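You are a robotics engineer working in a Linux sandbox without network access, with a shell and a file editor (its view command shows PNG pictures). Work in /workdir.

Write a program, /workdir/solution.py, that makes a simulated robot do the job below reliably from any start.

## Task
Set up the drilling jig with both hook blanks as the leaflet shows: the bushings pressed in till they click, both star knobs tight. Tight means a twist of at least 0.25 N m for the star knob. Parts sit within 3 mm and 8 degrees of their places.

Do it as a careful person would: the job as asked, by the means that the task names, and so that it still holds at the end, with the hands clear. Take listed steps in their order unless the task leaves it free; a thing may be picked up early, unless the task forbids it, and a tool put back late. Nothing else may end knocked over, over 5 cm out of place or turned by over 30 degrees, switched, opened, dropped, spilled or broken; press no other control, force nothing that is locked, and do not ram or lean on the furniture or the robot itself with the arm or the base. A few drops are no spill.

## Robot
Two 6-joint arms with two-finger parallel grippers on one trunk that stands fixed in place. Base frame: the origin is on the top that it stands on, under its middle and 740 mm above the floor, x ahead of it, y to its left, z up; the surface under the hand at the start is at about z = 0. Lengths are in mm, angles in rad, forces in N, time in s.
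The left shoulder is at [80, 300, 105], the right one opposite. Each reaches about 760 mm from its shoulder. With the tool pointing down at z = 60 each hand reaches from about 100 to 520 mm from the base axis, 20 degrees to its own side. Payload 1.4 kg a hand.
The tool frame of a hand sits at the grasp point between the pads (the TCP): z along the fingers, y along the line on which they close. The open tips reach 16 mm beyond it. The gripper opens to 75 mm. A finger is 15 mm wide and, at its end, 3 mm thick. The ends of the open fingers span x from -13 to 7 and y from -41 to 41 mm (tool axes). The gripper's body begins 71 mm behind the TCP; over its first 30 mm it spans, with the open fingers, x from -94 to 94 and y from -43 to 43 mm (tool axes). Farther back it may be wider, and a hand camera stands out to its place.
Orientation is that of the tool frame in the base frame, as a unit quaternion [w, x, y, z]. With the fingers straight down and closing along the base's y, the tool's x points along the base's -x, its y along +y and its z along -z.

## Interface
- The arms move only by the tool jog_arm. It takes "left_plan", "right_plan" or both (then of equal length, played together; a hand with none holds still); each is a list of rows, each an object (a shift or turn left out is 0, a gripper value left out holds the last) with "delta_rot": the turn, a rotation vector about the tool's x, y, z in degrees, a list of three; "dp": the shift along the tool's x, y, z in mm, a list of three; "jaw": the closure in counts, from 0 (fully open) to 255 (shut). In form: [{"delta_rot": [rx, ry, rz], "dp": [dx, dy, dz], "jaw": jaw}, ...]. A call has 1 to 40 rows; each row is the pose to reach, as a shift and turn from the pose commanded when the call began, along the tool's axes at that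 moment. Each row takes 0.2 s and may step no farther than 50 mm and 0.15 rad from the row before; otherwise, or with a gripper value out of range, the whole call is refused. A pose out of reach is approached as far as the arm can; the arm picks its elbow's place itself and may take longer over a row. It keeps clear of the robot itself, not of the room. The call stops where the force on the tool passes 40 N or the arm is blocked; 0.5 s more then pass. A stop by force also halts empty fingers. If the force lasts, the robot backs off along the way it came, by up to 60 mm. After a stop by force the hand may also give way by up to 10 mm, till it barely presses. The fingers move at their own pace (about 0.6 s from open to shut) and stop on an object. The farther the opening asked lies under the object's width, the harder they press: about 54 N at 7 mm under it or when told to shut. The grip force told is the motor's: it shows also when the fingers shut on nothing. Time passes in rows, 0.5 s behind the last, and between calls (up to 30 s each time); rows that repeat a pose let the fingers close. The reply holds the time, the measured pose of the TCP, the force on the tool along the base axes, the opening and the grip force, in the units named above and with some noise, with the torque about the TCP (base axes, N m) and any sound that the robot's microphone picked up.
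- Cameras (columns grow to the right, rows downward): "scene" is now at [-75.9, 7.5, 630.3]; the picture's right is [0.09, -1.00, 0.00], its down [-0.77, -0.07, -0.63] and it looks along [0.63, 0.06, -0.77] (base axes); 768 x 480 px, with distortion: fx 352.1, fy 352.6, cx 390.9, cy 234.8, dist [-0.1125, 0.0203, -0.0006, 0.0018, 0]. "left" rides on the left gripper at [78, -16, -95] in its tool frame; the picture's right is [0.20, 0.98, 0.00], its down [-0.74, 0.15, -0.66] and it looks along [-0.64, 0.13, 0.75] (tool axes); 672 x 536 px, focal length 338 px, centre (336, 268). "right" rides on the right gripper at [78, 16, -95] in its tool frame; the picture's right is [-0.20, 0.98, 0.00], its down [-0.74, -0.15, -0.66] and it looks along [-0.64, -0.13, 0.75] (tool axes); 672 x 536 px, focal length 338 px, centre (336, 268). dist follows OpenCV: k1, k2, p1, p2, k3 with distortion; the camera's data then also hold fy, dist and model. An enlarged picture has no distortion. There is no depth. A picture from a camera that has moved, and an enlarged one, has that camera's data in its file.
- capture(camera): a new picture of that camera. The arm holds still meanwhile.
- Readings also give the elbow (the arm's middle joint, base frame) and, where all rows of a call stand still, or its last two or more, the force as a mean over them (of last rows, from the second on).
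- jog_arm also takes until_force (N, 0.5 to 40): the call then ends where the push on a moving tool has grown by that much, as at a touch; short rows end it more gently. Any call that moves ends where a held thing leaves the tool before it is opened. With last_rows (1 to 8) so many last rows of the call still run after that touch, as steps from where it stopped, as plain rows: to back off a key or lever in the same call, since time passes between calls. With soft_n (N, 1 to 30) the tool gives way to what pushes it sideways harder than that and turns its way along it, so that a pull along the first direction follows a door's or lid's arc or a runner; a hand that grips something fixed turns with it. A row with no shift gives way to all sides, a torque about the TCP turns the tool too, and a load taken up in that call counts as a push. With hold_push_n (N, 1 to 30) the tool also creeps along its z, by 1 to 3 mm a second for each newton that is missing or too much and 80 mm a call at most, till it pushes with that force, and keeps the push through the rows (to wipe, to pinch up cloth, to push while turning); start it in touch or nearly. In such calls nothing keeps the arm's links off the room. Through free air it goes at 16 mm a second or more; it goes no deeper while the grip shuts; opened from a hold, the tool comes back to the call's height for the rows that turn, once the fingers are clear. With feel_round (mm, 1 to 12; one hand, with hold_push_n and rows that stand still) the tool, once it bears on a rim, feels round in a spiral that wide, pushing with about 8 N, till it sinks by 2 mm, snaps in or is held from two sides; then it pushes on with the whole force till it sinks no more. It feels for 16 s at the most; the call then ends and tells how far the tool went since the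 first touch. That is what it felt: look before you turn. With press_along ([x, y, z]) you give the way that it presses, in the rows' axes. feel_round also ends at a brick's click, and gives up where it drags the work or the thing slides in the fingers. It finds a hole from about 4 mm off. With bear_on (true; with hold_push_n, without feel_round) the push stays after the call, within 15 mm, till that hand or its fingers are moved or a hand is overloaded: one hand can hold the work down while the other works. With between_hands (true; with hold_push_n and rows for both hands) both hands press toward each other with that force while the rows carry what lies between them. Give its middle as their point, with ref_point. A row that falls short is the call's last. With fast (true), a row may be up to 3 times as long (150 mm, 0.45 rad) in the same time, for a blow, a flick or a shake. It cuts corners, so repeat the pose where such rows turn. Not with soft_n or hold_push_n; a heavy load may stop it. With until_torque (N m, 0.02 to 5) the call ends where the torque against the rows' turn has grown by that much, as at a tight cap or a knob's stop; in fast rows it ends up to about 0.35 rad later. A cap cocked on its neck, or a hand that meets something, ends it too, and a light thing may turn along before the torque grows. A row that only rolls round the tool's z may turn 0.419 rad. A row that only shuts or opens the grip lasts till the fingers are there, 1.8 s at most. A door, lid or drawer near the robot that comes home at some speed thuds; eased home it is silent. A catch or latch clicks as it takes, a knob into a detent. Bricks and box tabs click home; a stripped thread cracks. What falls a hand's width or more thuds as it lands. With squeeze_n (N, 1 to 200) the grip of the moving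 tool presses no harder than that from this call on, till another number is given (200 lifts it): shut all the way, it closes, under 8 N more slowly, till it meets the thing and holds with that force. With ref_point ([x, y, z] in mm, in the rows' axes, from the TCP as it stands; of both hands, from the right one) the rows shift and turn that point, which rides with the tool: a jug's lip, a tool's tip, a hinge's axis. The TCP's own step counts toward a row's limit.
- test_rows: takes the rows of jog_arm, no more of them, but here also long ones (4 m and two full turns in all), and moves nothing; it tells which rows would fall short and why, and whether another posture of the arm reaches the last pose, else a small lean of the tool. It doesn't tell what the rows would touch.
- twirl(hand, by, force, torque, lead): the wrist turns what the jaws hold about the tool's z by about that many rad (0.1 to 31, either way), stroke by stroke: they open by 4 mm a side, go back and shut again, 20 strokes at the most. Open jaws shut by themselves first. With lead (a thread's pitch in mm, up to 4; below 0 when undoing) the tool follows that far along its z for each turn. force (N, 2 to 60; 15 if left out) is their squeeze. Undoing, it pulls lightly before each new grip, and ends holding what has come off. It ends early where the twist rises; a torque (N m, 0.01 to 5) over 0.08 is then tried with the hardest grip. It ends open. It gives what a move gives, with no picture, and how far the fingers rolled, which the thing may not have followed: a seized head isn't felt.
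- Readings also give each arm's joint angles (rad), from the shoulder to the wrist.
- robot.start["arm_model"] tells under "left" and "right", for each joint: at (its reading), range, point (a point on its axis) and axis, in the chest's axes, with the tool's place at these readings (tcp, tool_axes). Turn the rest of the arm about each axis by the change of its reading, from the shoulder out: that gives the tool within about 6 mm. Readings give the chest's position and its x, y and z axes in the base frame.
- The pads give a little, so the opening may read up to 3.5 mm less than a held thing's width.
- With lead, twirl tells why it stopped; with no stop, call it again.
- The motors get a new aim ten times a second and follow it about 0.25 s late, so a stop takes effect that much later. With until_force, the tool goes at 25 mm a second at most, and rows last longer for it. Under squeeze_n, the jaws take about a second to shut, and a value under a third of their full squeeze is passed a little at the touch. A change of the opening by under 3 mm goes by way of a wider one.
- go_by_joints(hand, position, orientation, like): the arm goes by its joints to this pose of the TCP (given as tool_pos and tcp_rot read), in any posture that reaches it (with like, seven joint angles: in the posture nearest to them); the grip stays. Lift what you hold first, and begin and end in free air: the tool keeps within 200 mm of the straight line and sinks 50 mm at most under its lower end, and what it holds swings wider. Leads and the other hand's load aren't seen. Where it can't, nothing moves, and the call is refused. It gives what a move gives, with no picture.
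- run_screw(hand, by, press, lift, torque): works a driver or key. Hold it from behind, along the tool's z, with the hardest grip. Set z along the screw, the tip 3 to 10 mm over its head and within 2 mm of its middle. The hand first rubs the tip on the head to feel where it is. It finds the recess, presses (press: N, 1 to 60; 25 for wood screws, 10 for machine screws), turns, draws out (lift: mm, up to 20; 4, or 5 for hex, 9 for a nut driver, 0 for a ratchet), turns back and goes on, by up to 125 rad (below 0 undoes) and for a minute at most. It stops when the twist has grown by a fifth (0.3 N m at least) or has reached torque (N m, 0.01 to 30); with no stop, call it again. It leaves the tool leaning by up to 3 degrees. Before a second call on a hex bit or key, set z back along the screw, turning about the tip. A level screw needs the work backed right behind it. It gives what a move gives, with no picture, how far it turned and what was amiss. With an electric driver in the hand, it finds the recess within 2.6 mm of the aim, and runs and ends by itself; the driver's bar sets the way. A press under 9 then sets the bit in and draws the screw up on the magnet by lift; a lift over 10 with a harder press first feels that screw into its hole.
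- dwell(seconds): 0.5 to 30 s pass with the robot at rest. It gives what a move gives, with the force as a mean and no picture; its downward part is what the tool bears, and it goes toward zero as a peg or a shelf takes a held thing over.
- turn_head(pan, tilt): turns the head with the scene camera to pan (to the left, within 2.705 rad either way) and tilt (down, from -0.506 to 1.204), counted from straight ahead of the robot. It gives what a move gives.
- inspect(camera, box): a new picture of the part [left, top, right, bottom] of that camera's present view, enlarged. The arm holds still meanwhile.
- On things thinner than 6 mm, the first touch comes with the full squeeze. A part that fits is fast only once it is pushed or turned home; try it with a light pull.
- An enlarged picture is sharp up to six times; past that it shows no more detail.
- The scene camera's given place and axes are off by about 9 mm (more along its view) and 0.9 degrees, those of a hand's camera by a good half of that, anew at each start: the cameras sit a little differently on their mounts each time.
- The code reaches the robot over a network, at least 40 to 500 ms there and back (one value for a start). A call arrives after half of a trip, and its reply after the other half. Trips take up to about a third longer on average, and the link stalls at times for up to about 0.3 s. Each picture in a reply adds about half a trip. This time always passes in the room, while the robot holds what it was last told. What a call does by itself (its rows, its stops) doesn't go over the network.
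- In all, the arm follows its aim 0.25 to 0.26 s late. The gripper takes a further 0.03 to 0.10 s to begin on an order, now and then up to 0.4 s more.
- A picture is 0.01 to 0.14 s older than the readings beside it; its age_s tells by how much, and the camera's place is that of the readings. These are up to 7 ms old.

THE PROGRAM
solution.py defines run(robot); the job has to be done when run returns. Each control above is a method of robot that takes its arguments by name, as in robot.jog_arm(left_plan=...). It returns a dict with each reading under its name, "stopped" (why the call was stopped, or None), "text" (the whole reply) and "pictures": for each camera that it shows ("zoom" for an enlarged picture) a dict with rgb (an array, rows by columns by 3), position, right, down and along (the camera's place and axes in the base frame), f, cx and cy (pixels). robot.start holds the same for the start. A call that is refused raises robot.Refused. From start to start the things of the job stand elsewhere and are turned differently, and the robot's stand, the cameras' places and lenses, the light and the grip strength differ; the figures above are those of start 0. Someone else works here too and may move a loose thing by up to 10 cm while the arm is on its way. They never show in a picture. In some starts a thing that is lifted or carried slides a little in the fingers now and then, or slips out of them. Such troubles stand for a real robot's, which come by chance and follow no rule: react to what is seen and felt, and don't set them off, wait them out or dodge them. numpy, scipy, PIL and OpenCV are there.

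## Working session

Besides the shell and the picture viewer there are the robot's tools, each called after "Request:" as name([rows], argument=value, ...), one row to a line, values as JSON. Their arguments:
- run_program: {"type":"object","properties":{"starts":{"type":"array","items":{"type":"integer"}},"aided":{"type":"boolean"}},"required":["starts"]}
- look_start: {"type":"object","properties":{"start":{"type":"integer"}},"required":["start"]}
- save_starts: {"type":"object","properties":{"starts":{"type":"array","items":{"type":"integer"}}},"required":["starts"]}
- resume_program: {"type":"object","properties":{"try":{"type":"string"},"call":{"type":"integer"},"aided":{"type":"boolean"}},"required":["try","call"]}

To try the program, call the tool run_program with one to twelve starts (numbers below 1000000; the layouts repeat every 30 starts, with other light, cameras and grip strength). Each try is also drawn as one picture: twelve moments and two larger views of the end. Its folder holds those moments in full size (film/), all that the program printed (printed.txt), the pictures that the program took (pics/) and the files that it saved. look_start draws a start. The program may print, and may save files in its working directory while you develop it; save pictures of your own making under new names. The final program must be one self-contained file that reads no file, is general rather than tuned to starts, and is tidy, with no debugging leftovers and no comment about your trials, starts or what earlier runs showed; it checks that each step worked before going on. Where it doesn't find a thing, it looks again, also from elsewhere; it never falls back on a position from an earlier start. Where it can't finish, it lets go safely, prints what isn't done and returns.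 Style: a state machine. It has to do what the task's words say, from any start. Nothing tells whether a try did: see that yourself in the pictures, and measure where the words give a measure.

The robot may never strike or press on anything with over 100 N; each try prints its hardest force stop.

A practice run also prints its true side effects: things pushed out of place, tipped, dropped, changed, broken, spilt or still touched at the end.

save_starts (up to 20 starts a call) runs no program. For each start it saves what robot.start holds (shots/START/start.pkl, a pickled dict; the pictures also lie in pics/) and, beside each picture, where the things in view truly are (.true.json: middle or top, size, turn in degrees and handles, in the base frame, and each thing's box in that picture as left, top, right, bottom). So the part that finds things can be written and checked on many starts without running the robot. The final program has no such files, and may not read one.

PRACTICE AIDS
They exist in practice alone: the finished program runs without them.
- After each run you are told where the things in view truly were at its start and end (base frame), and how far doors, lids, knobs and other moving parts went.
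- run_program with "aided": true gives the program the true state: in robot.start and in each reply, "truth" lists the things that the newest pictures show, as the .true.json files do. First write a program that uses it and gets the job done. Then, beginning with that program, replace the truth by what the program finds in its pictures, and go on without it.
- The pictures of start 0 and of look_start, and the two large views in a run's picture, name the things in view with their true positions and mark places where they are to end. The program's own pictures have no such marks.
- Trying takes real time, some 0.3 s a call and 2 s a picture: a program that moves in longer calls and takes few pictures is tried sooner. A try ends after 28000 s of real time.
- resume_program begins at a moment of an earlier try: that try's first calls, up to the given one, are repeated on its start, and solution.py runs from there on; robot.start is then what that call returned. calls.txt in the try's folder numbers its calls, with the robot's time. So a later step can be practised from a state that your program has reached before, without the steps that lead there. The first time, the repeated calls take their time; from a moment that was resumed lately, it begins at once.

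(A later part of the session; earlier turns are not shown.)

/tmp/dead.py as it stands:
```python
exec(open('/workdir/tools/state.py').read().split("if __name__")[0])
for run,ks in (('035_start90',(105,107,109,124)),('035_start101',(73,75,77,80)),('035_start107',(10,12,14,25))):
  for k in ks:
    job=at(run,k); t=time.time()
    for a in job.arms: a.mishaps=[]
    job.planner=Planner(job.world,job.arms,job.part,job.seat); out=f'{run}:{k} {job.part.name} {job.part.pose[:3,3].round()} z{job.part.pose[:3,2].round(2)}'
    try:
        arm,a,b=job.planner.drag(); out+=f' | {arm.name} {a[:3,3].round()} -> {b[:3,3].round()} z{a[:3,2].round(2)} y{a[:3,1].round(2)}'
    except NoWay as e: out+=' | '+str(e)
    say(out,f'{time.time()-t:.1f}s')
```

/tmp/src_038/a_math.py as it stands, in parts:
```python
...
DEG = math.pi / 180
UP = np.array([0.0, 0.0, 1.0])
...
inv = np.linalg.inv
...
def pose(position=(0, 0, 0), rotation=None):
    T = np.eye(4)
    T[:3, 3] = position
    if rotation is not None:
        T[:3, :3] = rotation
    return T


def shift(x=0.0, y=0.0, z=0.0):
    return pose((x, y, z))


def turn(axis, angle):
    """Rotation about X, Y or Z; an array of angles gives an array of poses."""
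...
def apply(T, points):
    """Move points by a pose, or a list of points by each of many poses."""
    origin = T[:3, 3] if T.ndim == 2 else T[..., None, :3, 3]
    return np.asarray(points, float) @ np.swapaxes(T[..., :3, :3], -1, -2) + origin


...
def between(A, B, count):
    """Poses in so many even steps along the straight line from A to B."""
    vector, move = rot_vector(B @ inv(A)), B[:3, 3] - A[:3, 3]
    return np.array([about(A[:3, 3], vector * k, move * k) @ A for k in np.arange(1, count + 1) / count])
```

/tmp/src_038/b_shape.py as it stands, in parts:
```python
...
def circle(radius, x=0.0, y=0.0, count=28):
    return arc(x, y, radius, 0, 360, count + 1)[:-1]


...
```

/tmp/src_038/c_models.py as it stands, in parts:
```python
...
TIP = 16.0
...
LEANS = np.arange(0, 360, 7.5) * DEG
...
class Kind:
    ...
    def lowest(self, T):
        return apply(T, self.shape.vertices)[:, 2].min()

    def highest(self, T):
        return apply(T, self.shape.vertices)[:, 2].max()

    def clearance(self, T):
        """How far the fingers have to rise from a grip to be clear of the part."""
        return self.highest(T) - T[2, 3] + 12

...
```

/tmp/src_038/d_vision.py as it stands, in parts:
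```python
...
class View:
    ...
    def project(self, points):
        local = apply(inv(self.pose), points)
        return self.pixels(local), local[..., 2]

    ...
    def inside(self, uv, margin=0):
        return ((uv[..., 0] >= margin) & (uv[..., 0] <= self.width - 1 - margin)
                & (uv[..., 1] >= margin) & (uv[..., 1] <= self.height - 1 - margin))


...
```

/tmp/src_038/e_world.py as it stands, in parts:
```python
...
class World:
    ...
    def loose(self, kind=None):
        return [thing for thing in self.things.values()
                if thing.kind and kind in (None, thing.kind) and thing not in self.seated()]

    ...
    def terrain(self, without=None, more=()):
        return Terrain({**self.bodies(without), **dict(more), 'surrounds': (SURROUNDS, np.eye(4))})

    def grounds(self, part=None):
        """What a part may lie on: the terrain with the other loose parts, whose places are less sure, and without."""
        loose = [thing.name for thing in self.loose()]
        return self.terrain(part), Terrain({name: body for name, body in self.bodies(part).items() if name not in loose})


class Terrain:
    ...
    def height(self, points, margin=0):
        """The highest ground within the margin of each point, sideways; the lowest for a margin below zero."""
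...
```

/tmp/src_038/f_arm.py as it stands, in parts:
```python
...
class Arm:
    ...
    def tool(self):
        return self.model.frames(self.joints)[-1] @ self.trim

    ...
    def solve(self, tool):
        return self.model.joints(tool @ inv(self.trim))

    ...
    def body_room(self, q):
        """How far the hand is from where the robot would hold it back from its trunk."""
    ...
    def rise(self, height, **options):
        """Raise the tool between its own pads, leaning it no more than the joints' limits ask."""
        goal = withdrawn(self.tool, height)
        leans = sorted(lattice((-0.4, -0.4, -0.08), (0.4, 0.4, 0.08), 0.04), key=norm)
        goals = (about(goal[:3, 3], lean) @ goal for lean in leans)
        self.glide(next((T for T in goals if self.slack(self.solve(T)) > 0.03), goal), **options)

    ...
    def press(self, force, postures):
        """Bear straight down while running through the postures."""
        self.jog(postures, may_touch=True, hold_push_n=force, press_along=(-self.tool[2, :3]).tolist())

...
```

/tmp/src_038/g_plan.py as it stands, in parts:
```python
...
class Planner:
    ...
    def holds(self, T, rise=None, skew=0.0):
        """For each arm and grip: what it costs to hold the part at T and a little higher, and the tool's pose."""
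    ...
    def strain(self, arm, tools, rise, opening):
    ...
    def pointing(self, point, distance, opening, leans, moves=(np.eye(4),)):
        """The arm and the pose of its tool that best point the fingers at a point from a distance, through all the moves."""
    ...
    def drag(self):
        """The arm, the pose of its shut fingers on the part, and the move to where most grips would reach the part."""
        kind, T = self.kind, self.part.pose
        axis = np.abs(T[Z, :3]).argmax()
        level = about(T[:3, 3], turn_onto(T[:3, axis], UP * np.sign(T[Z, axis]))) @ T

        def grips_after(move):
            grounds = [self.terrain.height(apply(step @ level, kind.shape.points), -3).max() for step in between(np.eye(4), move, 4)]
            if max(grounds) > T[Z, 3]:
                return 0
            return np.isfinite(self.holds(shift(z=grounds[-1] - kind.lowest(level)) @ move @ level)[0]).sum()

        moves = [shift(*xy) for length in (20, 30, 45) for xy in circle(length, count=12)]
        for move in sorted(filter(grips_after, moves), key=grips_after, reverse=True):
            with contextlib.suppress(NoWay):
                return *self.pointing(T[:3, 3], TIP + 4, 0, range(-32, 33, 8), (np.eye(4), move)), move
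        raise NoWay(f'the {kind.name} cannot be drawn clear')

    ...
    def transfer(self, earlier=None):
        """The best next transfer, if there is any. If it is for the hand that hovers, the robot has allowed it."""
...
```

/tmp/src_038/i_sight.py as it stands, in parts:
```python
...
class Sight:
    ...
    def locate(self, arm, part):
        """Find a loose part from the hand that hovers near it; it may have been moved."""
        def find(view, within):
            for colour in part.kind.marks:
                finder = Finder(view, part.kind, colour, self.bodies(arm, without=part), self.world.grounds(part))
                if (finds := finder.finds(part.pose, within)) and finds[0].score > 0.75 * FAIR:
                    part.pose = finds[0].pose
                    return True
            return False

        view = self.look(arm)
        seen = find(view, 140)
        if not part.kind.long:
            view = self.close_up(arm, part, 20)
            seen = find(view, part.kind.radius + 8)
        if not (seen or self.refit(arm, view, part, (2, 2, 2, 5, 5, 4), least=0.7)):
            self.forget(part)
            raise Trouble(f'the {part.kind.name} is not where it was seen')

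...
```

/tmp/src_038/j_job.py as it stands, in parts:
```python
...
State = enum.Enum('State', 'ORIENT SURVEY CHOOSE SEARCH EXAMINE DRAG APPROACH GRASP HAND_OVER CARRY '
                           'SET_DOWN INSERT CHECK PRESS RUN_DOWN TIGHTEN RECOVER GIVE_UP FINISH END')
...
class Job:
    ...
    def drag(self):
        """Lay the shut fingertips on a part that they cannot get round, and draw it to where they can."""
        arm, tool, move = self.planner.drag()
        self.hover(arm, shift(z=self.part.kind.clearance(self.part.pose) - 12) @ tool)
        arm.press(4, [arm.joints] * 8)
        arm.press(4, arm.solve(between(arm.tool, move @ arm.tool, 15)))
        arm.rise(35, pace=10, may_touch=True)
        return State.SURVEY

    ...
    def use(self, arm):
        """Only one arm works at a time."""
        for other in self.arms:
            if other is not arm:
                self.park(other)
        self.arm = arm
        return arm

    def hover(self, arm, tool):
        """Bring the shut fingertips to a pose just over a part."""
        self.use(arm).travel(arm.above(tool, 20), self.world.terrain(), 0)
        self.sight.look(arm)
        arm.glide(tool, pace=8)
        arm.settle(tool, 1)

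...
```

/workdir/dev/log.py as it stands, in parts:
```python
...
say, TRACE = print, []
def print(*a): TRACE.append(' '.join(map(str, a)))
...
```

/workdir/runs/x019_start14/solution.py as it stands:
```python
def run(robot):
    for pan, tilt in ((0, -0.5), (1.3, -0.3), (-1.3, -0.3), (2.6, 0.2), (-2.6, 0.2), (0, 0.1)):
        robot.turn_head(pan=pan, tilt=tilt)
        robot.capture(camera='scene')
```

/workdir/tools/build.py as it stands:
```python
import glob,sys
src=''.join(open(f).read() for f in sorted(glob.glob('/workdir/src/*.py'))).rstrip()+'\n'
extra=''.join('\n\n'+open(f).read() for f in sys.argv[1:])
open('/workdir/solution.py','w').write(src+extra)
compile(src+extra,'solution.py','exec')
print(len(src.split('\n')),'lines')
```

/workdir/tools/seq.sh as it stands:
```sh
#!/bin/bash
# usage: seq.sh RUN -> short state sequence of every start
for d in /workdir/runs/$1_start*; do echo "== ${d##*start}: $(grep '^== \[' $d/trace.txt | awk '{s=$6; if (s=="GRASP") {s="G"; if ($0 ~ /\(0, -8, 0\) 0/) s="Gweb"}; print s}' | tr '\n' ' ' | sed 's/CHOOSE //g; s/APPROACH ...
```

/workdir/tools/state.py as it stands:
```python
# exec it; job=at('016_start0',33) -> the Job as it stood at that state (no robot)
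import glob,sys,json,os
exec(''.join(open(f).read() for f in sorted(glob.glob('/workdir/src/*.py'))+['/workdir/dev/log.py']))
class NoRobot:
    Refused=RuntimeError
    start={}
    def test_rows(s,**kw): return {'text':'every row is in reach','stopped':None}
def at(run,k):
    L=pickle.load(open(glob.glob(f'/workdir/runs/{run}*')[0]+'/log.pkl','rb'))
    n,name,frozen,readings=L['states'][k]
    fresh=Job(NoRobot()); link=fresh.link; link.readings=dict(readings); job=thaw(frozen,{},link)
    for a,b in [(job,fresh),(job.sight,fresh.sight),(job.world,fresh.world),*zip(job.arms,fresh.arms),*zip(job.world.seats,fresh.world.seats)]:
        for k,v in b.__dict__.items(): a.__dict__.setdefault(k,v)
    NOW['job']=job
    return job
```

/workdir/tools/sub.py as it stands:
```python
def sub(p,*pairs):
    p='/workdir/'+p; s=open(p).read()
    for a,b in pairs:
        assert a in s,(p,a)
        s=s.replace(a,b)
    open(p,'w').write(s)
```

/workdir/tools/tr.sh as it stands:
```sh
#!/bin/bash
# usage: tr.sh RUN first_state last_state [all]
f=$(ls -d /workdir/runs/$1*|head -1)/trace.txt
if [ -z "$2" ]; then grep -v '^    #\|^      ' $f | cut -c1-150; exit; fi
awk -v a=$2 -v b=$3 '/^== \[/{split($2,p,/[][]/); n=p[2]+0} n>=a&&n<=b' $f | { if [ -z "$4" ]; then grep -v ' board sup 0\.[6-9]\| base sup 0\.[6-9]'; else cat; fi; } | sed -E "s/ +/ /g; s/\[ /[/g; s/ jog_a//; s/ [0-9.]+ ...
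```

View /tmp/m1.png

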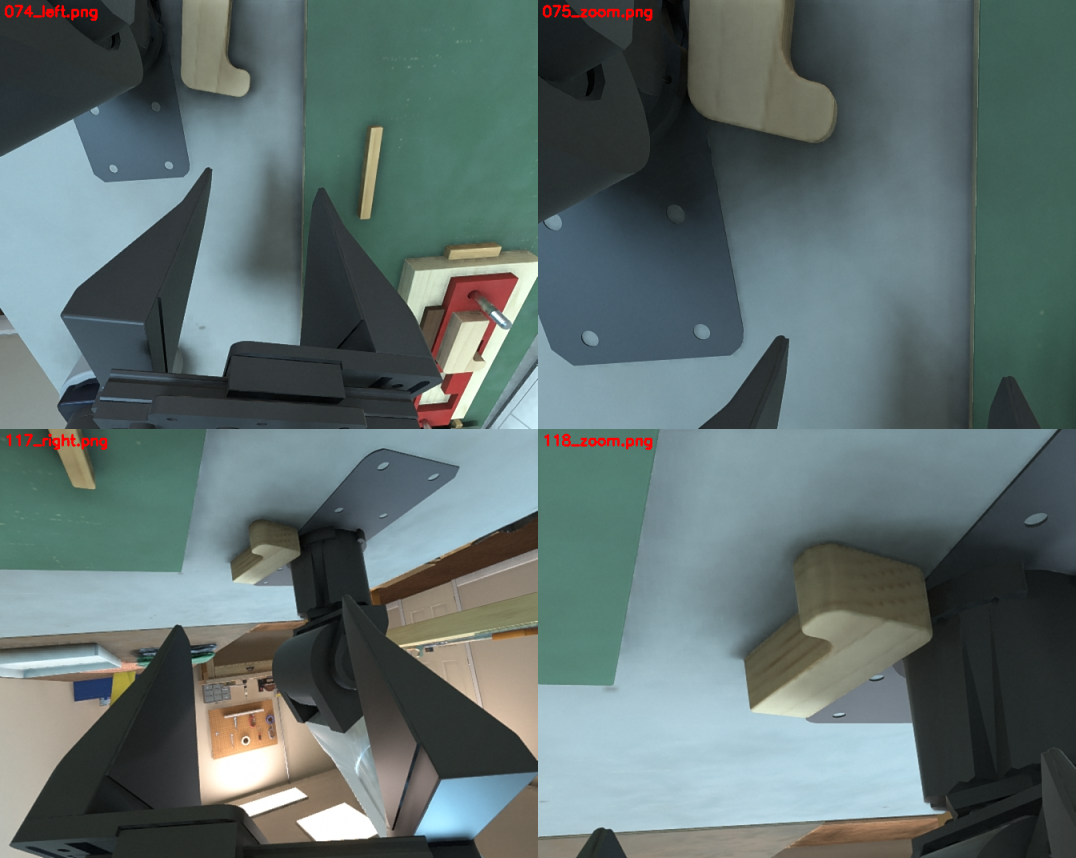

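```bash
cd /workdir; cat > /tmp/reach.py <<'EOF'
exec(open('/workdir/tools/state.py').read().split("if __name__")[0])
job=at('038_start193',32); B=job.world.things['post'].pose
part=job.part; part.pose=B@shift(123,306,9.5)@turn(Z,-104*DEG)
for a in job.arms: a.mishaps=[]; a.barred=[]
P=Planner(job.world,job.arms,part,job.seat)
for off in ((0,-4),(28,10),(-28,-8),(28,-8),(-15,-8)):
    p=apply(part.pose,(*off,9.5))
    for arm in job.arms:
        out=[]
        for lean in range(0,76,8):
            tools=(pose(p)@turn(Z,LEANS[::2])[:,None]@turn(Y,math.pi+lean*DEG)@turn(Z,LEANS[::4])@shift(z=-TIP-1)).reshape(-1,4,4)
            c=P.strain(arm,tools,25,0); q=arm.solve(tools); ok=np.isfinite(c)
            if ok.any():
                k=np.where(ok,arm.body_room(q),-99).argmax(); out.append(f'{lean}:{ok.sum()}(b{arm.body_room(q)[k]:.0f} spin{(k%12)*30})')
        say((inv(B)@pose(p))[:3,3].round(),arm.name,out)
EOF
OMP_NUM_THREADS=1 python /tmp/reach.py
```

```text
[119. 307.  19.] left []
[119. 307.  19.] right ['64:1(b8 spin270)']
[126. 276.  19.] left ['32:1(b5 spin330)', '40:15(b12 spin0)']
[126. 276.  19.] right ['40:3(b14 spin300)', '48:3(b12 spin270)', '56:6(b16 spin270)', '64:4(b12 spin240)', '72:1(b7 spin240)']
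[122. 335.  19.] left ['32:2(b7 spin330)', '40:21(b13 spin0)', '48:11(b16 spin0)']
[122. 335.  19.] right []
[108. 281.  19.] left []
[108. 281.  19.] right []
[119. 322.  19.] left ['40:1(b4 spin0)', '48:1(b5 spin0)']
[119. 322.  19.] right []
```

```bash
cd /workdir; grep -n "def inside" -A4 src/d_vision.py; cat tools/resume.py
cat > /tmp/e6.py <<'EOF'
exec(open('/workdir/tools/sub.py').read())
sub('src/g_plan.py',
('''        moves = [shift(*xy) for length in (20, 30, 45) for xy in circle(length, count=12)]
        for move in sorted(filter(grips_after, moves), key=grips_after, reverse=True):
            with contextlib.suppress(NoWay):
                return *self.pointing(T[:3, 3], TIP + 4, 0, range(-32, 33, 8), (np.eye(4), move)), move
''','''        moves = [shift(*xy) for length in (20, 35, 55) for xy in circle(length, count=12)]
        for along, move in itertools.product((0, 0.4, -0.4), sorted(filter(grips_after, moves), key=grips_after, reverse=True)):
            spot = T[:3, 3] + T[:3, X] * (1, 1, 0) * along * kind.size[X] + UP * kind.size[Z] / 2
            with contextlib.suppress(NoWay):
                return *self.pointing(spot, TIP, 0, range(-48, 49, 8), (np.eye(4), move)), move
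'''))
sub('src/j_job.py',
('''        self.hover(arm, shift(z=self.part.kind.clearance(self.part.pose) - 12) @ tool)
''','''        self.hover(arm, shift(z=self.part.kind.highest(self.part.pose) + 5 - apply(tool, UP * TIP)[Z]) @ tool)
'''))
sub('src/i_sight.py',
('''        seen = find(view, 140)
        if not part.kind.long:
''','''        seen = find(view, 140)
        cut_off = seen and not view.inside(view.project(apply(part.pose, part.kind.bulk))[0], 0).all()
        if not (part.kind.long or cut_off):
'''))
EOF
python /tmp/e6.py; cat >> /tmp/reach.py <<'EOF'
for xy in ((123,306),(123,340),(130,270),(135,300)):
  for yaw in (-104,76,-60,0):
    part.pose=B@shift(*xy,9.5)@turn(Z,yaw*DEG); P=Planner(job.world,job.arms,part,job.seat); t=time.time()
    if P.transfer(): say(xy,yaw,'grip'); continue
    try: arm,a,m=P.drag(); say(xy,yaw,arm.name,(inv(B)@a)[:3,3].round(),a[:3,2].round(2),m[:2,3].round(),arm.body_room(arm.solve(a)).round(),f'{time.time()-t:.1f}')
    except NoWay as e: say(xy,yaw,e)
EOF
OMP_NUM_THREADS=1 python /tmp/reach.py | tail -16;  OMP_NUM_THREADS=1 python /tmp/dead.py
```

```text
44:    def inside(self, uv, margin=0):
45-        return ((uv[..., 0] >= margin) & (uv[..., 0] <= self.width - 1 - margin)
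46-                & (uv[..., 1] >= margin) & (uv[..., 1] <= self.height - 1 - margin))
47-
48-
# python tools/resume.py RUN STATE_INDEX extra files...
import glob,sys,pickle,zlib,base64,subprocess
run=glob.glob(f'runs/{sys.argv[1]}*')[0]; st=pickle.load(open(run+'/log.pkl','rb'))['states'][int(sys.argv[2])]
subprocess.run(['python','tools/build.py',*sys.argv[3:]])
open('solution.py','a').write(f"\nRESUME = {base64.b64encode(zlib.compress(pickle.dumps(st))).decode()!r}\n")
print(run,'call',st[0],st[1])
(123, 306) -104 left [139. 338.  31.] [-0.56 -0.32 -0.77] [30. 17.] 18.0 3.8
(123, 306) 76 grip
(123, 306) -60 the hook blank cannot be drawn clear
(123, 306) 0 grip
(123, 340) -104 grip
(123, 340) 76 grip
(123, 340) -60 left [132. 345.  31.] [-0.56 -0.32 -0.77] [28. 48.] 16.0 4.0
(123, 340) 0 grip
(130, 270) -104 grip
(130, 270) 76 grip
(130, 270) -60 grip
(130, 270) 0 grip
(135, 300) -104 left [145. 300.  31.] [-0.64  0.   -0.77] [28. 48.] 15.0 4.1
(135, 300) 76 grip
(135, 300) -60 grip
(135, 300) 0 grip
035_start90:105 drill bushing 1 [-16.  20.  43.] z[0.92 0.08 0.37] | left [-16.  20.  68.] -> [-30. -18.   0.] z[-0. -0. -1.] y[ 1. -0.  0.] 1.3s
035_start90:107 drill bushing 1 [-16.  20.  43.] z[0.93 0.08 0.36] | left [-16.  20.  68.] -> [-30. -18.   0.] z[-0. -0. -1.] y[ 1. -0.  0.] 1.4s
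035_start90:109 drill bushing 1 [-17.  19.  43.] z[0.92 0.08 0.38] | left [-17.  19.  68.] -> [-30.  17.   0.] z[-0. -0. -1.] y[ 1. -0.  0.] 1.4s
035_start90:124 drill bushing 1 [-17.  20.  43.] z[0.92 0.08 0.37] | left [-17.  20.  68.] -> [-30. -18.   0.] z[-0. -0. -1.] y[ 1. -0.  0.] 1.4s
035_start101:73 guide bar 0 [-54.   2.  24.] z[ 0.65 -0.01 -0.76] | right [-54.   2.  45.] -> [-48.  27.   0.] z[ 0.  0. -1.] y[-0.71  0.71  0.  ] 0.8s
035_start101:75 guide bar 0 [-53.   2.  24.] z[ 0.63  0.   -0.78] | right [-53.   2.  45.] -> [-48.  27.   0.] z[ 0.  0. -1.] y[-0.71  0.71  0.  ] 0.8s
035_start101:77 guide bar 0 [-54.   1.  24.] z[ 0.65  0.   -0.76] | right [-54.   1.  45.] -> [-48.  27.   0.] z[ 0.  0. -1.] y[-0.71  0.71  0.  ] 0.8s
035_start101:80 guide bar 0 [-54.   2.  25.] z[ 0.66 -0.01 -0.76] | right [-54.   2.  46.] -> [-48.  27.   0.] z[ 0.  0. -1.] y[-0.71  0.71  0.  ] 0.8s
035_start107:10 nest plate 0 [138.  22.  13.] z[ 0.26 -0.    0.96] | left [134.  23.  32.] -> [ 0. 55.  0.] z[ 0.27 -0.07 -0.96] y[0.26 0.97 0.  ] 1.0s
035_start107:12 nest plate 0 [138.  22.  13.] z[ 0.28 -0.    0.96] | left [133.  23.  32.] -> [ 0. 55.  0.] z[ 0.27 -0.07 -0.96] y[0.26 0.97 0.  ] 1.0s
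035_start107:14 nest plate 0 [136.  23.  14.] z[0.28 0.01 0.96] | left [132.  24.  33.] -> [ 0. 55.  0.] z[ 0.27 -0.07 -0.96] y[0.26 0.97 0.  ] 0.9s
035_start107:25 nest plate 0 [138.  22.  13.] z[ 0.29 -0.    0.96] | left [133.  23.  32.] -> [ 0. 55.  0.] z[ 0.27 -0.07 -0.96] y[0.26 0.97 0.  ] 1.0s
```

```bash
cd /workdir
cat > /tmp/e7.py <<'EOF'
exec(open('/workdir/tools/sub.py').read())
sub('src/g_plan.py',
('''            grounds = [self.terrain.height(apply(step @ level, kind.shape.points), -3).max() for step in between(np.eye(4), move, 4)]
            if max(grounds) > T[Z, 3]:
                return 0
            return np.isfinite(self.holds(shift(z=grounds[-1] - kind.lowest(level)) @ move @ level)[0]).sum()
''','''            if self.terrain.height(apply(between(level, move @ level, 4), kind.shape.points), -3).max() > T[Z, 3]:
                return 0
            drop = kind.lowest(level) - self.terrain.height(apply(move, T[:3, 3]))
            return np.isfinite(self.holds(shift(z=-drop) @ move @ level)[0]).sum()
'''))
EOF
python /tmp/e7.py;  OMP_NUM_THREADS=1 python /tmp/dead.py | tail -6; cat > dev/blanks.py <<'EOF'
# ---- development only: stop after the blanks
_choose = Job.choose
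def choose(self):
    if all(s.done for s in self.world.seats[:3]): return State.FINISH
    return _choose(self)
Job.choose = choose
EOF
python tools/build.py dev/log.py dev/blanks.py
```

```text
035_start101:77 guide bar 0 [-54.   1.  24.] z[ 0.65  0.   -0.76] | right [-54.   1.  45.] -> [-48.  27.   0.] z[ 0.  0. -1.] y[-0.71  0.71  0.  ] 0.6s
035_start101:80 guide bar 0 [-54.   2.  25.] z[ 0.66 -0.01 -0.76] | right [-54.   2.  46.] -> [-48.  27.   0.] z[ 0.  0. -1.] y[-0.71  0.71  0.  ] 0.6s
035_start107:10 nest plate 0 [138.  22.  13.] z[ 0.26 -0.    0.96] | left [134.  23.  32.] -> [-10.  17.   0.] z[ 0.27 -0.07 -0.96] y[0.26 0.97 0.  ] 0.6s
035_start107:12 nest plate 0 [138.  22.  13.] z[ 0.28 -0.    0.96] | left [133.  23.  32.] -> [-10.  17.   0.] z[ 0.27 -0.07 -0.96] y[0.26 0.97 0.  ] 0.6s
035_start107:14 nest plate 0 [136.  23.  14.] z[0.28 0.01 0.96] | left [132.  24.  33.] -> [-10.  17.   0.] z[ 0.27 -0.07 -0.96] y[0.26 0.97 0.  ] 0.5s
035_start107:25 nest plate 0 [138.  22.  13.] z[ 0.29 -0.    0.96] | left [133.  23.  32.] -> [-10.  17.   0.] z[ 0.27 -0.07 -0.96] y[0.26 0.97 0.  ] 0.6s
2319 lines
```

Request:
run_program(starts=[193])

```text
start 193: the program ran to its end; ended at 259 s after 138 calls; force stops 0; side effects: none; picture: runs/039_start193/film.png
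truly, at the start (base frame, mm): red nest plate middle [308.0, 198.0, 23.0], turned 0.0 degrees; guide bar middle [308.0, -182.0, 24.0], turned 0.0 degrees; hook blank middle [154.0, 240.0, 10.0], turned -104.0 degrees; hook blank middle [414.0, 354.0, 16.0], turned -34.0 degrees; drill bushing middle [469.0, -329.0, 9.0], turned -45.0 degrees; star knob middle [188.0, -329.0, 24.0], turned 137.0 degrees; drill bushing middle [429.0, 41.0, 20.0], turned 100.0 degrees; star knob middle [212.0, -48.0, 24.0], turned -55.0 degrees; drilling jig leaflet middle [568.0, -67.0, 133.0], turned -94.0 degrees; jig base middle [323.0, -2.0, 41.0], turned -90.0 degrees; jig build board middle [308.0, -2.0, 11.0], turned -90.0 degrees
truly, at the end (base frame, mm): red nest plate middle [325.0, -1.0, 33.0], turned -90.0 degrees; guide bar middle [308.0, -182.0, 24.0], turned 0.0 degrees; hook blank middle [325.0, -44.0, 39.0], turned -90.0 degrees; hook blank middle [325.0, 42.0, 39.0], turned -90.0 degrees; drill bushing middle [469.0, -329.0, 9.0], turned -45.0 degrees; star knob middle [188.0, -329.0, 24.0], turned 137.0 degrees; drill bushing middle [429.0, 41.0, 20.0], turned 100.0 degrees; star knob middle [212.0, -48.0, 24.0], turned -55.0 degrees
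carry: the left arm was stopped: stopped in row 7 (left hand): the held thing left the tool; the commanded pos / Not done: the guide bar is not in place; the left bushing is not in place; the right bushing is not in place;
```

```bash
cd /workdir; bash tools/seq.sh 039; bash tools/tr.sh 039_start193 14 30 | grep -v "find.*\(plate\|bar\|bushing\|knob\)" | cut -c1-170 | head -70
```

```text
== 193: ORIENTSAGCRSAGCIKAGCIKAAGCDAGCIKFINISH 
== [14] call 55 t143 CHOOSE nest plate 
== [15] call 55 t143 APPROACH left blank left lean 11 skew 0 pinch (-6, -8, 4.5) 1 SEAT
 #56 t147.0 l n10 tool [96.51 359. 97.09] F [4.5, 1.2, 1.3] Tz 0.02 w 37.0 0.1 
 find32 058 hook blank blank 0.6s | 0.79 [106. 357. 15.7] t18 y-34
 find33 059 hook blank blank 0.7s | 0.76 [106.3 357.3 15.8] t18 y-34
 misfit [365.1 -11. ]
== [16] call 58 t147 GRASP left blank left lean 10 skew 0 pinch (-6, -8, 4.5) 1 SEAT
 #59 t150.5 l n2 tool [99.8 365.24 66.23] F [-0.1, -0.4, 1.9] Tz 0.02 w 37.0 0.1 
 fit513 061 hook blank 1 sup 0.88 n190 [-0.51 1.45 -0.51] [-0.32 0.09 0.28]
 #61 t151.8 l n1 tool [100.5 367.3 62.97] F [-2.8, -1.1, 0.1] Tz 0.01 w 37.0 0.0 
 #62 t153.8 l n4 {until_force: 14} tool [97.35 362.79 32.66] F [0.3, 0.5, 1.2] Tz -0.01 w 37.0 0.2 
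 #63 t154.7 l n1 tool [96.34 361.03 31.16] F [2.0, 0.8, 0.5] Tz 0.01 w 37.0 0.1 
 #64 t155.8 l n1 tool [96.03 361.13 30.74] F [2.5, 0.9, 0.8] Tz -0.01 w 22.8 58.0 
 #65 t157.1 l n3 tool [102.48 367.62 62.61] F [-2.5, -0.5, -1.7] Tz 0.03 w 22.8 58.0 
 fit514 067 hook blank 1 sup 0.82 n101 [-1.44 0.39 0.59] [0.59 -0.28 -0.03]
 fit515 067 hook blank 1 sup 0.82 n101 [-0.01 0. 0.01] [-0.01 -0.01 -0.01]
== [17] call 66 t157 CARRY left blank 
 #67 t160.6 l n11 tool [6.19 52.21 81.38] F [-0.2, -1.5, 0.4] Tz -0.02 w 22.8 57.8 
 #68 t161.7 l n2 tool [9.92 50.76 66.06] F [0.6, -0.8, 0.1] Tz -0.01 w 22.8 58.3 
== [18] call 68 t162 INSERT left blank 
 #69 t166.2 l n19 tool [11.12 49.76 66.23] F [0.5, -0.9, 0.2] Tz -0.01 w 22.8 57.7 
 fit518 071 nest plate 0 sup 0.81 n215 [-0.01 -0.9 0. ] [-0. -0. 0.22]
 fit519 072 hook blank 1 sup 0.92 n101 [0.17 0.02 -0.25] [0.03 0.1 -0.13]
 #72 t171.7 l n19 {hp1.5} tool [9.54 50.61 55.79] F [0.4, -1.6, 0.8] Tz -0.03 w 22.8 58.2 
 fit521 074 hook blank 1 sup 0.98 n41 [0.48 -0.11 -0.98] [-0.41 0.43 -0.23]
 misfit [1.8 3.4]
 #74 t175.6 l n13 {hp4} tool [9.44 50.55 53.78] F [0.7, -1.1, 7.1] Tz 0.01 w 22.8 58.9 
 misfit [1. 1.1]
 fit523 076 hook blank 1 sup 0.95 n41 [0.31 -0.07 -0.23] [-0.06 0.45 -0.04]
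 misfit [2.1 2.6]
 #76 t177.2 l n1 tool [13.02 50.14 54.23] F [2.1, -1.2, 5.9] Tz 0.05 w 36.7 0.0 
 #77 t178.6 l n3 tool [10.37 50.46 70.92] F [-0.6, 1.5, -2.4] Tz -0.01 w 37.0 0.0 
 #78 t179.5 l n1 tool [10.98 50.74 90.43] F [-0.7, -0.2, -1.4] Tz -0.02 w 37.0 0.0 
== [19] call 78 t180 CHECK left blank 
 fit526 080 nest plate 0 sup 0.76 n292 [-0.64 1.22 0. ] [-0. 0. -0.19]
 fit527 081 hook blank 1 sup 0.81 n202 [0.27 1.54 0.31] [0.26 0.56 0.09]
 misfit [1.1 0.7]
 misfit [1.1 0.7]
== [20] call 80 t180 CHOOSE left blank 
== [21] call 80 t180 APPROACH right blank left lean -15 skew 0 pinch (25, 0, 4.5) 1 GROUND
 #81 test every row is in reach ... every row is in reach
 #82 test every row is in reach ... every row is in reach
 #83 t185.8 l n6 tool [-163.47 213.64 85.61] F [0.6, -2.7, 1.0] Tz 0.0 w 52.8 0.1 
 find34 085 hook blank blank 0.7s | 0.93 [-153.8 241.6 9.4] t0 y-104
 find35 086 hook blank blank 0.6s | 0.86 [-153.8 241.7 9.4] t0 y-104
 misfit [341.9 -29.1]
 #86 test left hand would fall short: row 1 (row 1: the arm would meet ... with the tool turned by [0.052, 0.244, 0.052] rad about the base axes)
 #87 test left hand would fall short: row 1 (row 1: the arm would meet ... with the tool turned by [0.105, 0.471, 0.192] rad about the base axes)
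 #88 test left hand would fall short: row 1 (row 1: the arm would meet ... s with the tool turned by [0.052, 0.262, 0.0] rad about the base axes)
 #89 test left hand would fall short: row 1 (row 1: the arm would meet ... 2.0 mm and 0.89 rad; another posture of the arm reaches the last pose)
 #90 test left hand would fall short: row 1 (row 1: the arm would meet ... .0 mm and 0.628 rad; another posture of the arm reaches the last pose)
== [22] call 90 t186 APPROACH right blank left lean -23 skew 0 pinch (0, -4.5, 0) 0 GROUND
 #91 test every row is in reach ... every row is in reach
 #92 test every row is in reach ... every row is in reach
 #93 t193.4 l n13 tool [-152.61 243.34 75.27] F [-1.2, 0.6, -0.7] Tz -0.06 w 74.9 0.1 
 find36 095 hook blank blank 0.6s | 0.91 [-153.6 241.4 9.3] t0 y-105
 find37 096 hook blank blank 0.7s | 0.88 [-154.4 241.6 9.5] t0 y-105
 misfit [342.5 -29. ]
 #96 test every row is in reach ... every row is in reach
 #97 test every row is in reach ... every row is in reach
== [23] call 97 t193 GRASP right blank left lean -23 skew 0 pinch (0, -4.5, 0) 0 GROUND
 #98 t197.2 l n2 tool [-155.94 242.5 43.17] F [-0.2, 0.5, 1.7] Tz 0.0 w 74.9 0.0 
 fit558 100 hook blank 0 sup 0.88 n219 [0.52 0.38 2.38] [0.21 0.98 0.22]
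 #100 t199.2 l n3 {until_force: 14} tool [-154.49 240.96 22.67] F [2.8, -0.4, 5.4] Tz 0.08 w 74.9 0.0 
 #101 t200.8 l n1 tool [-155.16 241.05 22.79] F [3.2, -0.1, 4.5] Tz 0.05 w 69.4 57.8 
 #102 t201.9 l n2 tool [-153.36 239.74 40.65] F [0.5, 0.2, -2.4] Tz -0.03 w 69.4 57.9 
 fit559 104 hook blank 0 sup 0.89 n169 [0.19 -1.14 0.03] [0.77 0.56 0.38]
 fit560 104 hook blank 0 sup 0.90 n168 [-0.01 -0.02 0.01] [0. -0.01 0.01]
== [24] call 103 t202 CARRY right blank 
 #104 test every row is in reach ... every row is in reach
```

```bash
cd /workdir; cat > dev/pedestal.py <<'EOF'
# ---- development only: first draw a blank close to the left pedestal, to practise getting it back
RNG, DONE = np.random.default_rng(time.time_ns() % 2 ** 32), []
_choose = Job.choose
def choose(self):
    w = self.world; B = w.things['post'].pose
    if w.seats[2].done: return State.FINISH
    if w.seats[0].done and not DONE:
        DONE.append(1); self.seat = w.seats[1]
        part = self.part = min(w.loose(BLANK), key=lambda p: p.pose[0, 3]); P = self.planner = Planner(w, self.arms, part, self.seat); T = part.pose
        want = (apply(B, (RNG.uniform(122, 130), RNG.uniform(295, 312), 0)) - T[:3, 3]) * (1, 1, 0)
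        for k, along in itertools.product((1, .9, .8, .7, .6), (0.4, -0.4)):
            move = pose(want * k); spot = T[:3, 3] + T[:3, X] * (1, 1, 0) * along * 70 + UP * 9.4 + T[:3, Y] * -8
            try: arm, tool = P.pointing(spot, TIP, 0, range(-48, 49, 8), (np.eye(4), pose(want * k / 2), move))
            except NoWay: continue
            print(' DROP', k, along, arm.name, tool[:3, 2], want)
            self.use(arm); self.hover(arm, shift(z=5) @ tool); arm.press(4, [arm.joints] * 8); arm.press(4, arm.solve(between(arm.tool, move @ arm.tool, 20)))
            arm.rise(35, pace=10, may_touch=True); part.pose = move @ part.pose
            break
    return _choose(self)
Job.choose = choose
PATIENCE = 9
EOF
python tools/build.py dev/log.py dev/pedestal.py
```

```text
2319 lines
```

Request:
run_program(starts=[223,253,283,313])

```text
start 223: the program ran to its end; ended at 337 s after 168 calls; force stops 0; side effects: none; picture: runs/040_start223/film.png
truly, at the start (base frame, mm): red nest plate middle [308.0, 198.0, 23.0], turned 0.0 degrees; guide bar middle [308.0, -182.0, 24.0], turned 0.0 degrees; hook blank middle [154.0, 240.0, 10.0], turned -104.0 degrees; hook blank middle [414.0, 354.0, 16.0], turned -34.0 degrees; drill bushing middle [469.0, -329.0, 9.0], turned -45.0 degrees; star knob middle [188.0, -329.0, 24.0], turned 137.0 degrees; drill bushing middle [429.0, 41.0, 20.0], turned 100.0 degrees; star knob middle [212.0, -48.0, 24.0], turned -55.0 degrees; drilling jig leaflet middle [568.0, -67.0, 133.0], turned -94.0 degrees; jig base middle [323.0, -2.0, 41.0], turned -90.0 degrees; jig build board middle [308.0, -2.0, 11.0], turned -90.0 degrees
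truly, at the end (base frame, mm): red nest plate middle [325.0, -1.0, 33.0], turned -90.0 degrees; guide bar middle [308.0, -182.0, 24.0], turned 0.0 degrees; hook blank middle [325.0, -43.0, 39.0], turned -90.0 degrees; hook blank middle [325.0, 42.0, 39.0], turned -90.0 degrees; drill bushing middle [469.0, -329.0, 9.0], turned -45.0 degrees; star knob middle [188.0, -329.0, 24.0], turned 137.0 degrees; drill bushing middle [429.0, 41.0, 20.0], turned 100.0 degrees; star knob middle [212.0, -48.0, 24.0], turned -55.0 degrees
carry: the left arm was stopped: stopped in row 8 (left hand): the held thing left the tool; the commanded pos / Not done: the guide bar is not in place; the left bushing is not in place; the right bushing is not in place;

start 253: the program ran to its end; ended at 287 s after 139 calls; force stops 0; side effects: none; picture: runs/040_start253/film.png
truly, at the start (base frame, mm): red nest plate middle [308.0, 198.0, 23.0], turned 0.0 degrees; guide bar middle [308.0, -182.0, 24.0], turned 0.0 degrees; hook blank middle [154.0, 240.0, 10.0], turned -104.0 degrees; hook blank middle [414.0, 354.0, 16.0], turned -34.0 degrees; drill bushing middle [469.0, -329.0, 9.0], turned -45.0 degrees; star knob middle [188.0, -329.0, 24.0], turned 137.0 degrees; drill bushing middle [429.0, 41.0, 20.0], turned 100.0 degrees; star knob middle [212.0, -48.0, 24.0], turned -55.0 degrees; drilling jig leaflet middle [568.0, -67.0, 133.0], turned -94.0 degrees; jig base middle [323.0, -2.0, 41.0], turned -90.0 degrees; jig build board middle [308.0, -2.0, 11.0], turned -90.0 degrees
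truly, at the end (base frame, mm): red nest plate middle [325.0, -1.0, 33.0], turned -90.0 degrees; guide bar middle [308.0, -182.0, 24.0], turned 0.0 degrees; hook blank middle [325.0, -44.0, 39.0], turned -90.0 degrees; hook blank middle [325.0, 42.0, 39.0], turned -90.0 degrees; drill bushing middle [469.0, -329.0, 9.0], turned -45.0 degrees; star knob middle [188.0, -329.0, 24.0], turned 137.0 degrees; drill bushing middle [429.0, 41.0, 20.0], turned 100.0 degrees; star knob middle [212.0, -48.0, 24.0], turned -55.0 degrees
Not done: the guide bar is not in place; the left bushing is not in place; the right bushing is not in place;

start 283: the program ran to its end; ended at 301 s after 148 calls; force stops 0; side effects: none; picture: runs/040_start283/film.png
truly, at the start (base frame, mm): red nest plate middle [308.0, 198.0, 23.0], turned 0.0 degrees; guide bar middle [308.0, -182.0, 24.0], turned 0.0 degrees; hook blank middle [154.0, 240.0, 10.0], turned -104.0 degrees; hook blank middle [414.0, 354.0, 16.0], turned -34.0 degrees; drill bushing middle [469.0, -329.0, 9.0], turned -45.0 degrees; star knob middle [188.0, -329.0, 24.0], turned 137.0 degrees; drill bushing middle [429.0, 41.0, 20.0], turned 100.0 degrees; star knob middle [212.0, -48.0, 24.0], turned -55.0 degrees; drilling jig leaflet middle [568.0, -67.0, 133.0], turned -94.0 degrees; jig base middle [323.0, -2.0, 41.0], turned -90.0 degrees; jig build board middle [308.0, -2.0, 11.0], turned -90.0 degrees
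truly, at the end (base frame, mm): red nest plate middle [326.0, -1.0, 33.0], turned -90.0 degrees; guide bar middle [308.0, -182.0, 24.0], turned 0.0 degrees; hook blank middle [326.0, -44.0, 39.0], turned -90.0 degrees; hook blank middle [326.0, 42.0, 39.0], turned -90.0 degrees; drill bushing middle [469.0, -329.0, 9.0], turned -45.0 degrees; star knob middle [188.0, -329.0, 24.0], turned 137.0 degrees; drill bushing middle [429.0, 41.0, 20.0], turned 100.0 degrees; star knob middle [212.0, -48.0, 24.0], turned -55.0 degrees
approach: the left arm was stopped: it fell short / Not done: the guide bar is not in place; the left bushing is not in place; the right bushing is not in place;

start 313: the program ran to its end; ended at 364 s after 193 calls; force stops 0; side effects: none; picture: runs/040_start313/film.png
truly, at the start (base frame, mm): red nest plate middle [308.0, 198.0, 23.0], turned 0.0 degrees; guide bar middle [308.0, -182.0, 24.0], turned 0.0 degrees; hook blank middle [154.0, 240.0, 10.0], turned -104.0 degrees; hook blank middle [414.0, 354.0, 16.0], turned -34.0 degrees; drill bushing middle [469.0, -329.0, 9.0], turned -45.0 degrees; star knob middle [188.0, -329.0, 24.0], turned 137.0 degrees; drill bushing middle [429.0, 41.0, 20.0], turned 100.0 degrees; star knob middle [212.0, -48.0, 24.0], turned -55.0 degrees; drilling jig leaflet middle [568.0, -67.0, 133.0], turned -94.0 degrees; jig base middle [323.0, -2.0, 41.0], turned -90.0 degrees; jig build board middle [308.0, -2.0, 11.0], turned -90.0 degrees
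truly, at the end (base frame, mm): red nest plate middle [325.0, -1.0, 33.0], turned -90.0 degrees; guide bar middle [308.0, -182.0, 24.0], turned 0.0 degrees; hook blank middle [325.0, -44.0, 39.0], turned -90.0 degrees; hook blank middle [325.0, 42.0, 39.0], turned -90.0 degrees; drill bushing middle [469.0, -329.0, 9.0], turned -45.0 degrees; star knob middle [188.0, -329.0, 24.0], turned 137.0 degrees; drill bushing middle [429.0, 41.0, 20.0], turned 100.0 degrees; star knob middle [212.0, -48.0, 24.0], turned -55.0 degrees
carry: the left arm was stopped: stopped in row 8 (left hand): the held thing left the tool; the commanded pos / Not done: the guide bar is not in place; the left bushing is not in place; the right bushing is not in place;
```

```bash
cd /workdir && ls && wc -l src/*.py && bash tools/seq.sh 040
```

```text
dev
exp
pics
runs
shots
solution.py
src
src_old
start0
tools
view
   109 src/a_math.py
   122 src/b_shape.py
   268 src/c_models.py
   270 src/d_vision.py
    82 src/e_world.py
   354 src/f_arm.py
   228 src/g_plan.py
   178 src/h_find.py
   191 src/i_sight.py
   516 src/j_job.py
  2318 total
== 223: ORIENTSAGCIKAAAGCDAGCRSAGCIKAGCIKFINISH 
 DROP 1 -0.4 left [-0.62 -0.17 -0.77] [-27.93  69.62  -0.  ]
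== 253: ORIENTSAGCIKAGCIKEAAGCDAGCIKFINISH 
 DROP 1 -0.4 left [-0.62 -0.17 -0.77] [-27.53  66.69  -0.  ]
== 283: ORIENTSAGCIKAGCIKEAARSAGCDAGCIKFINISH 
 DROP 1 -0.4 left [-0.56 -0.32 -0.77] [-32.59  63.24  -0.  ]
== 313: ORIENTSAGCIKAGCIKEAAGCRSAAAAGCDAGCIKFINISH 
 DROP 1 -0.4 left [-0.62 -0.17 -0.77] [-25.51  63.31  -0.  ]
```

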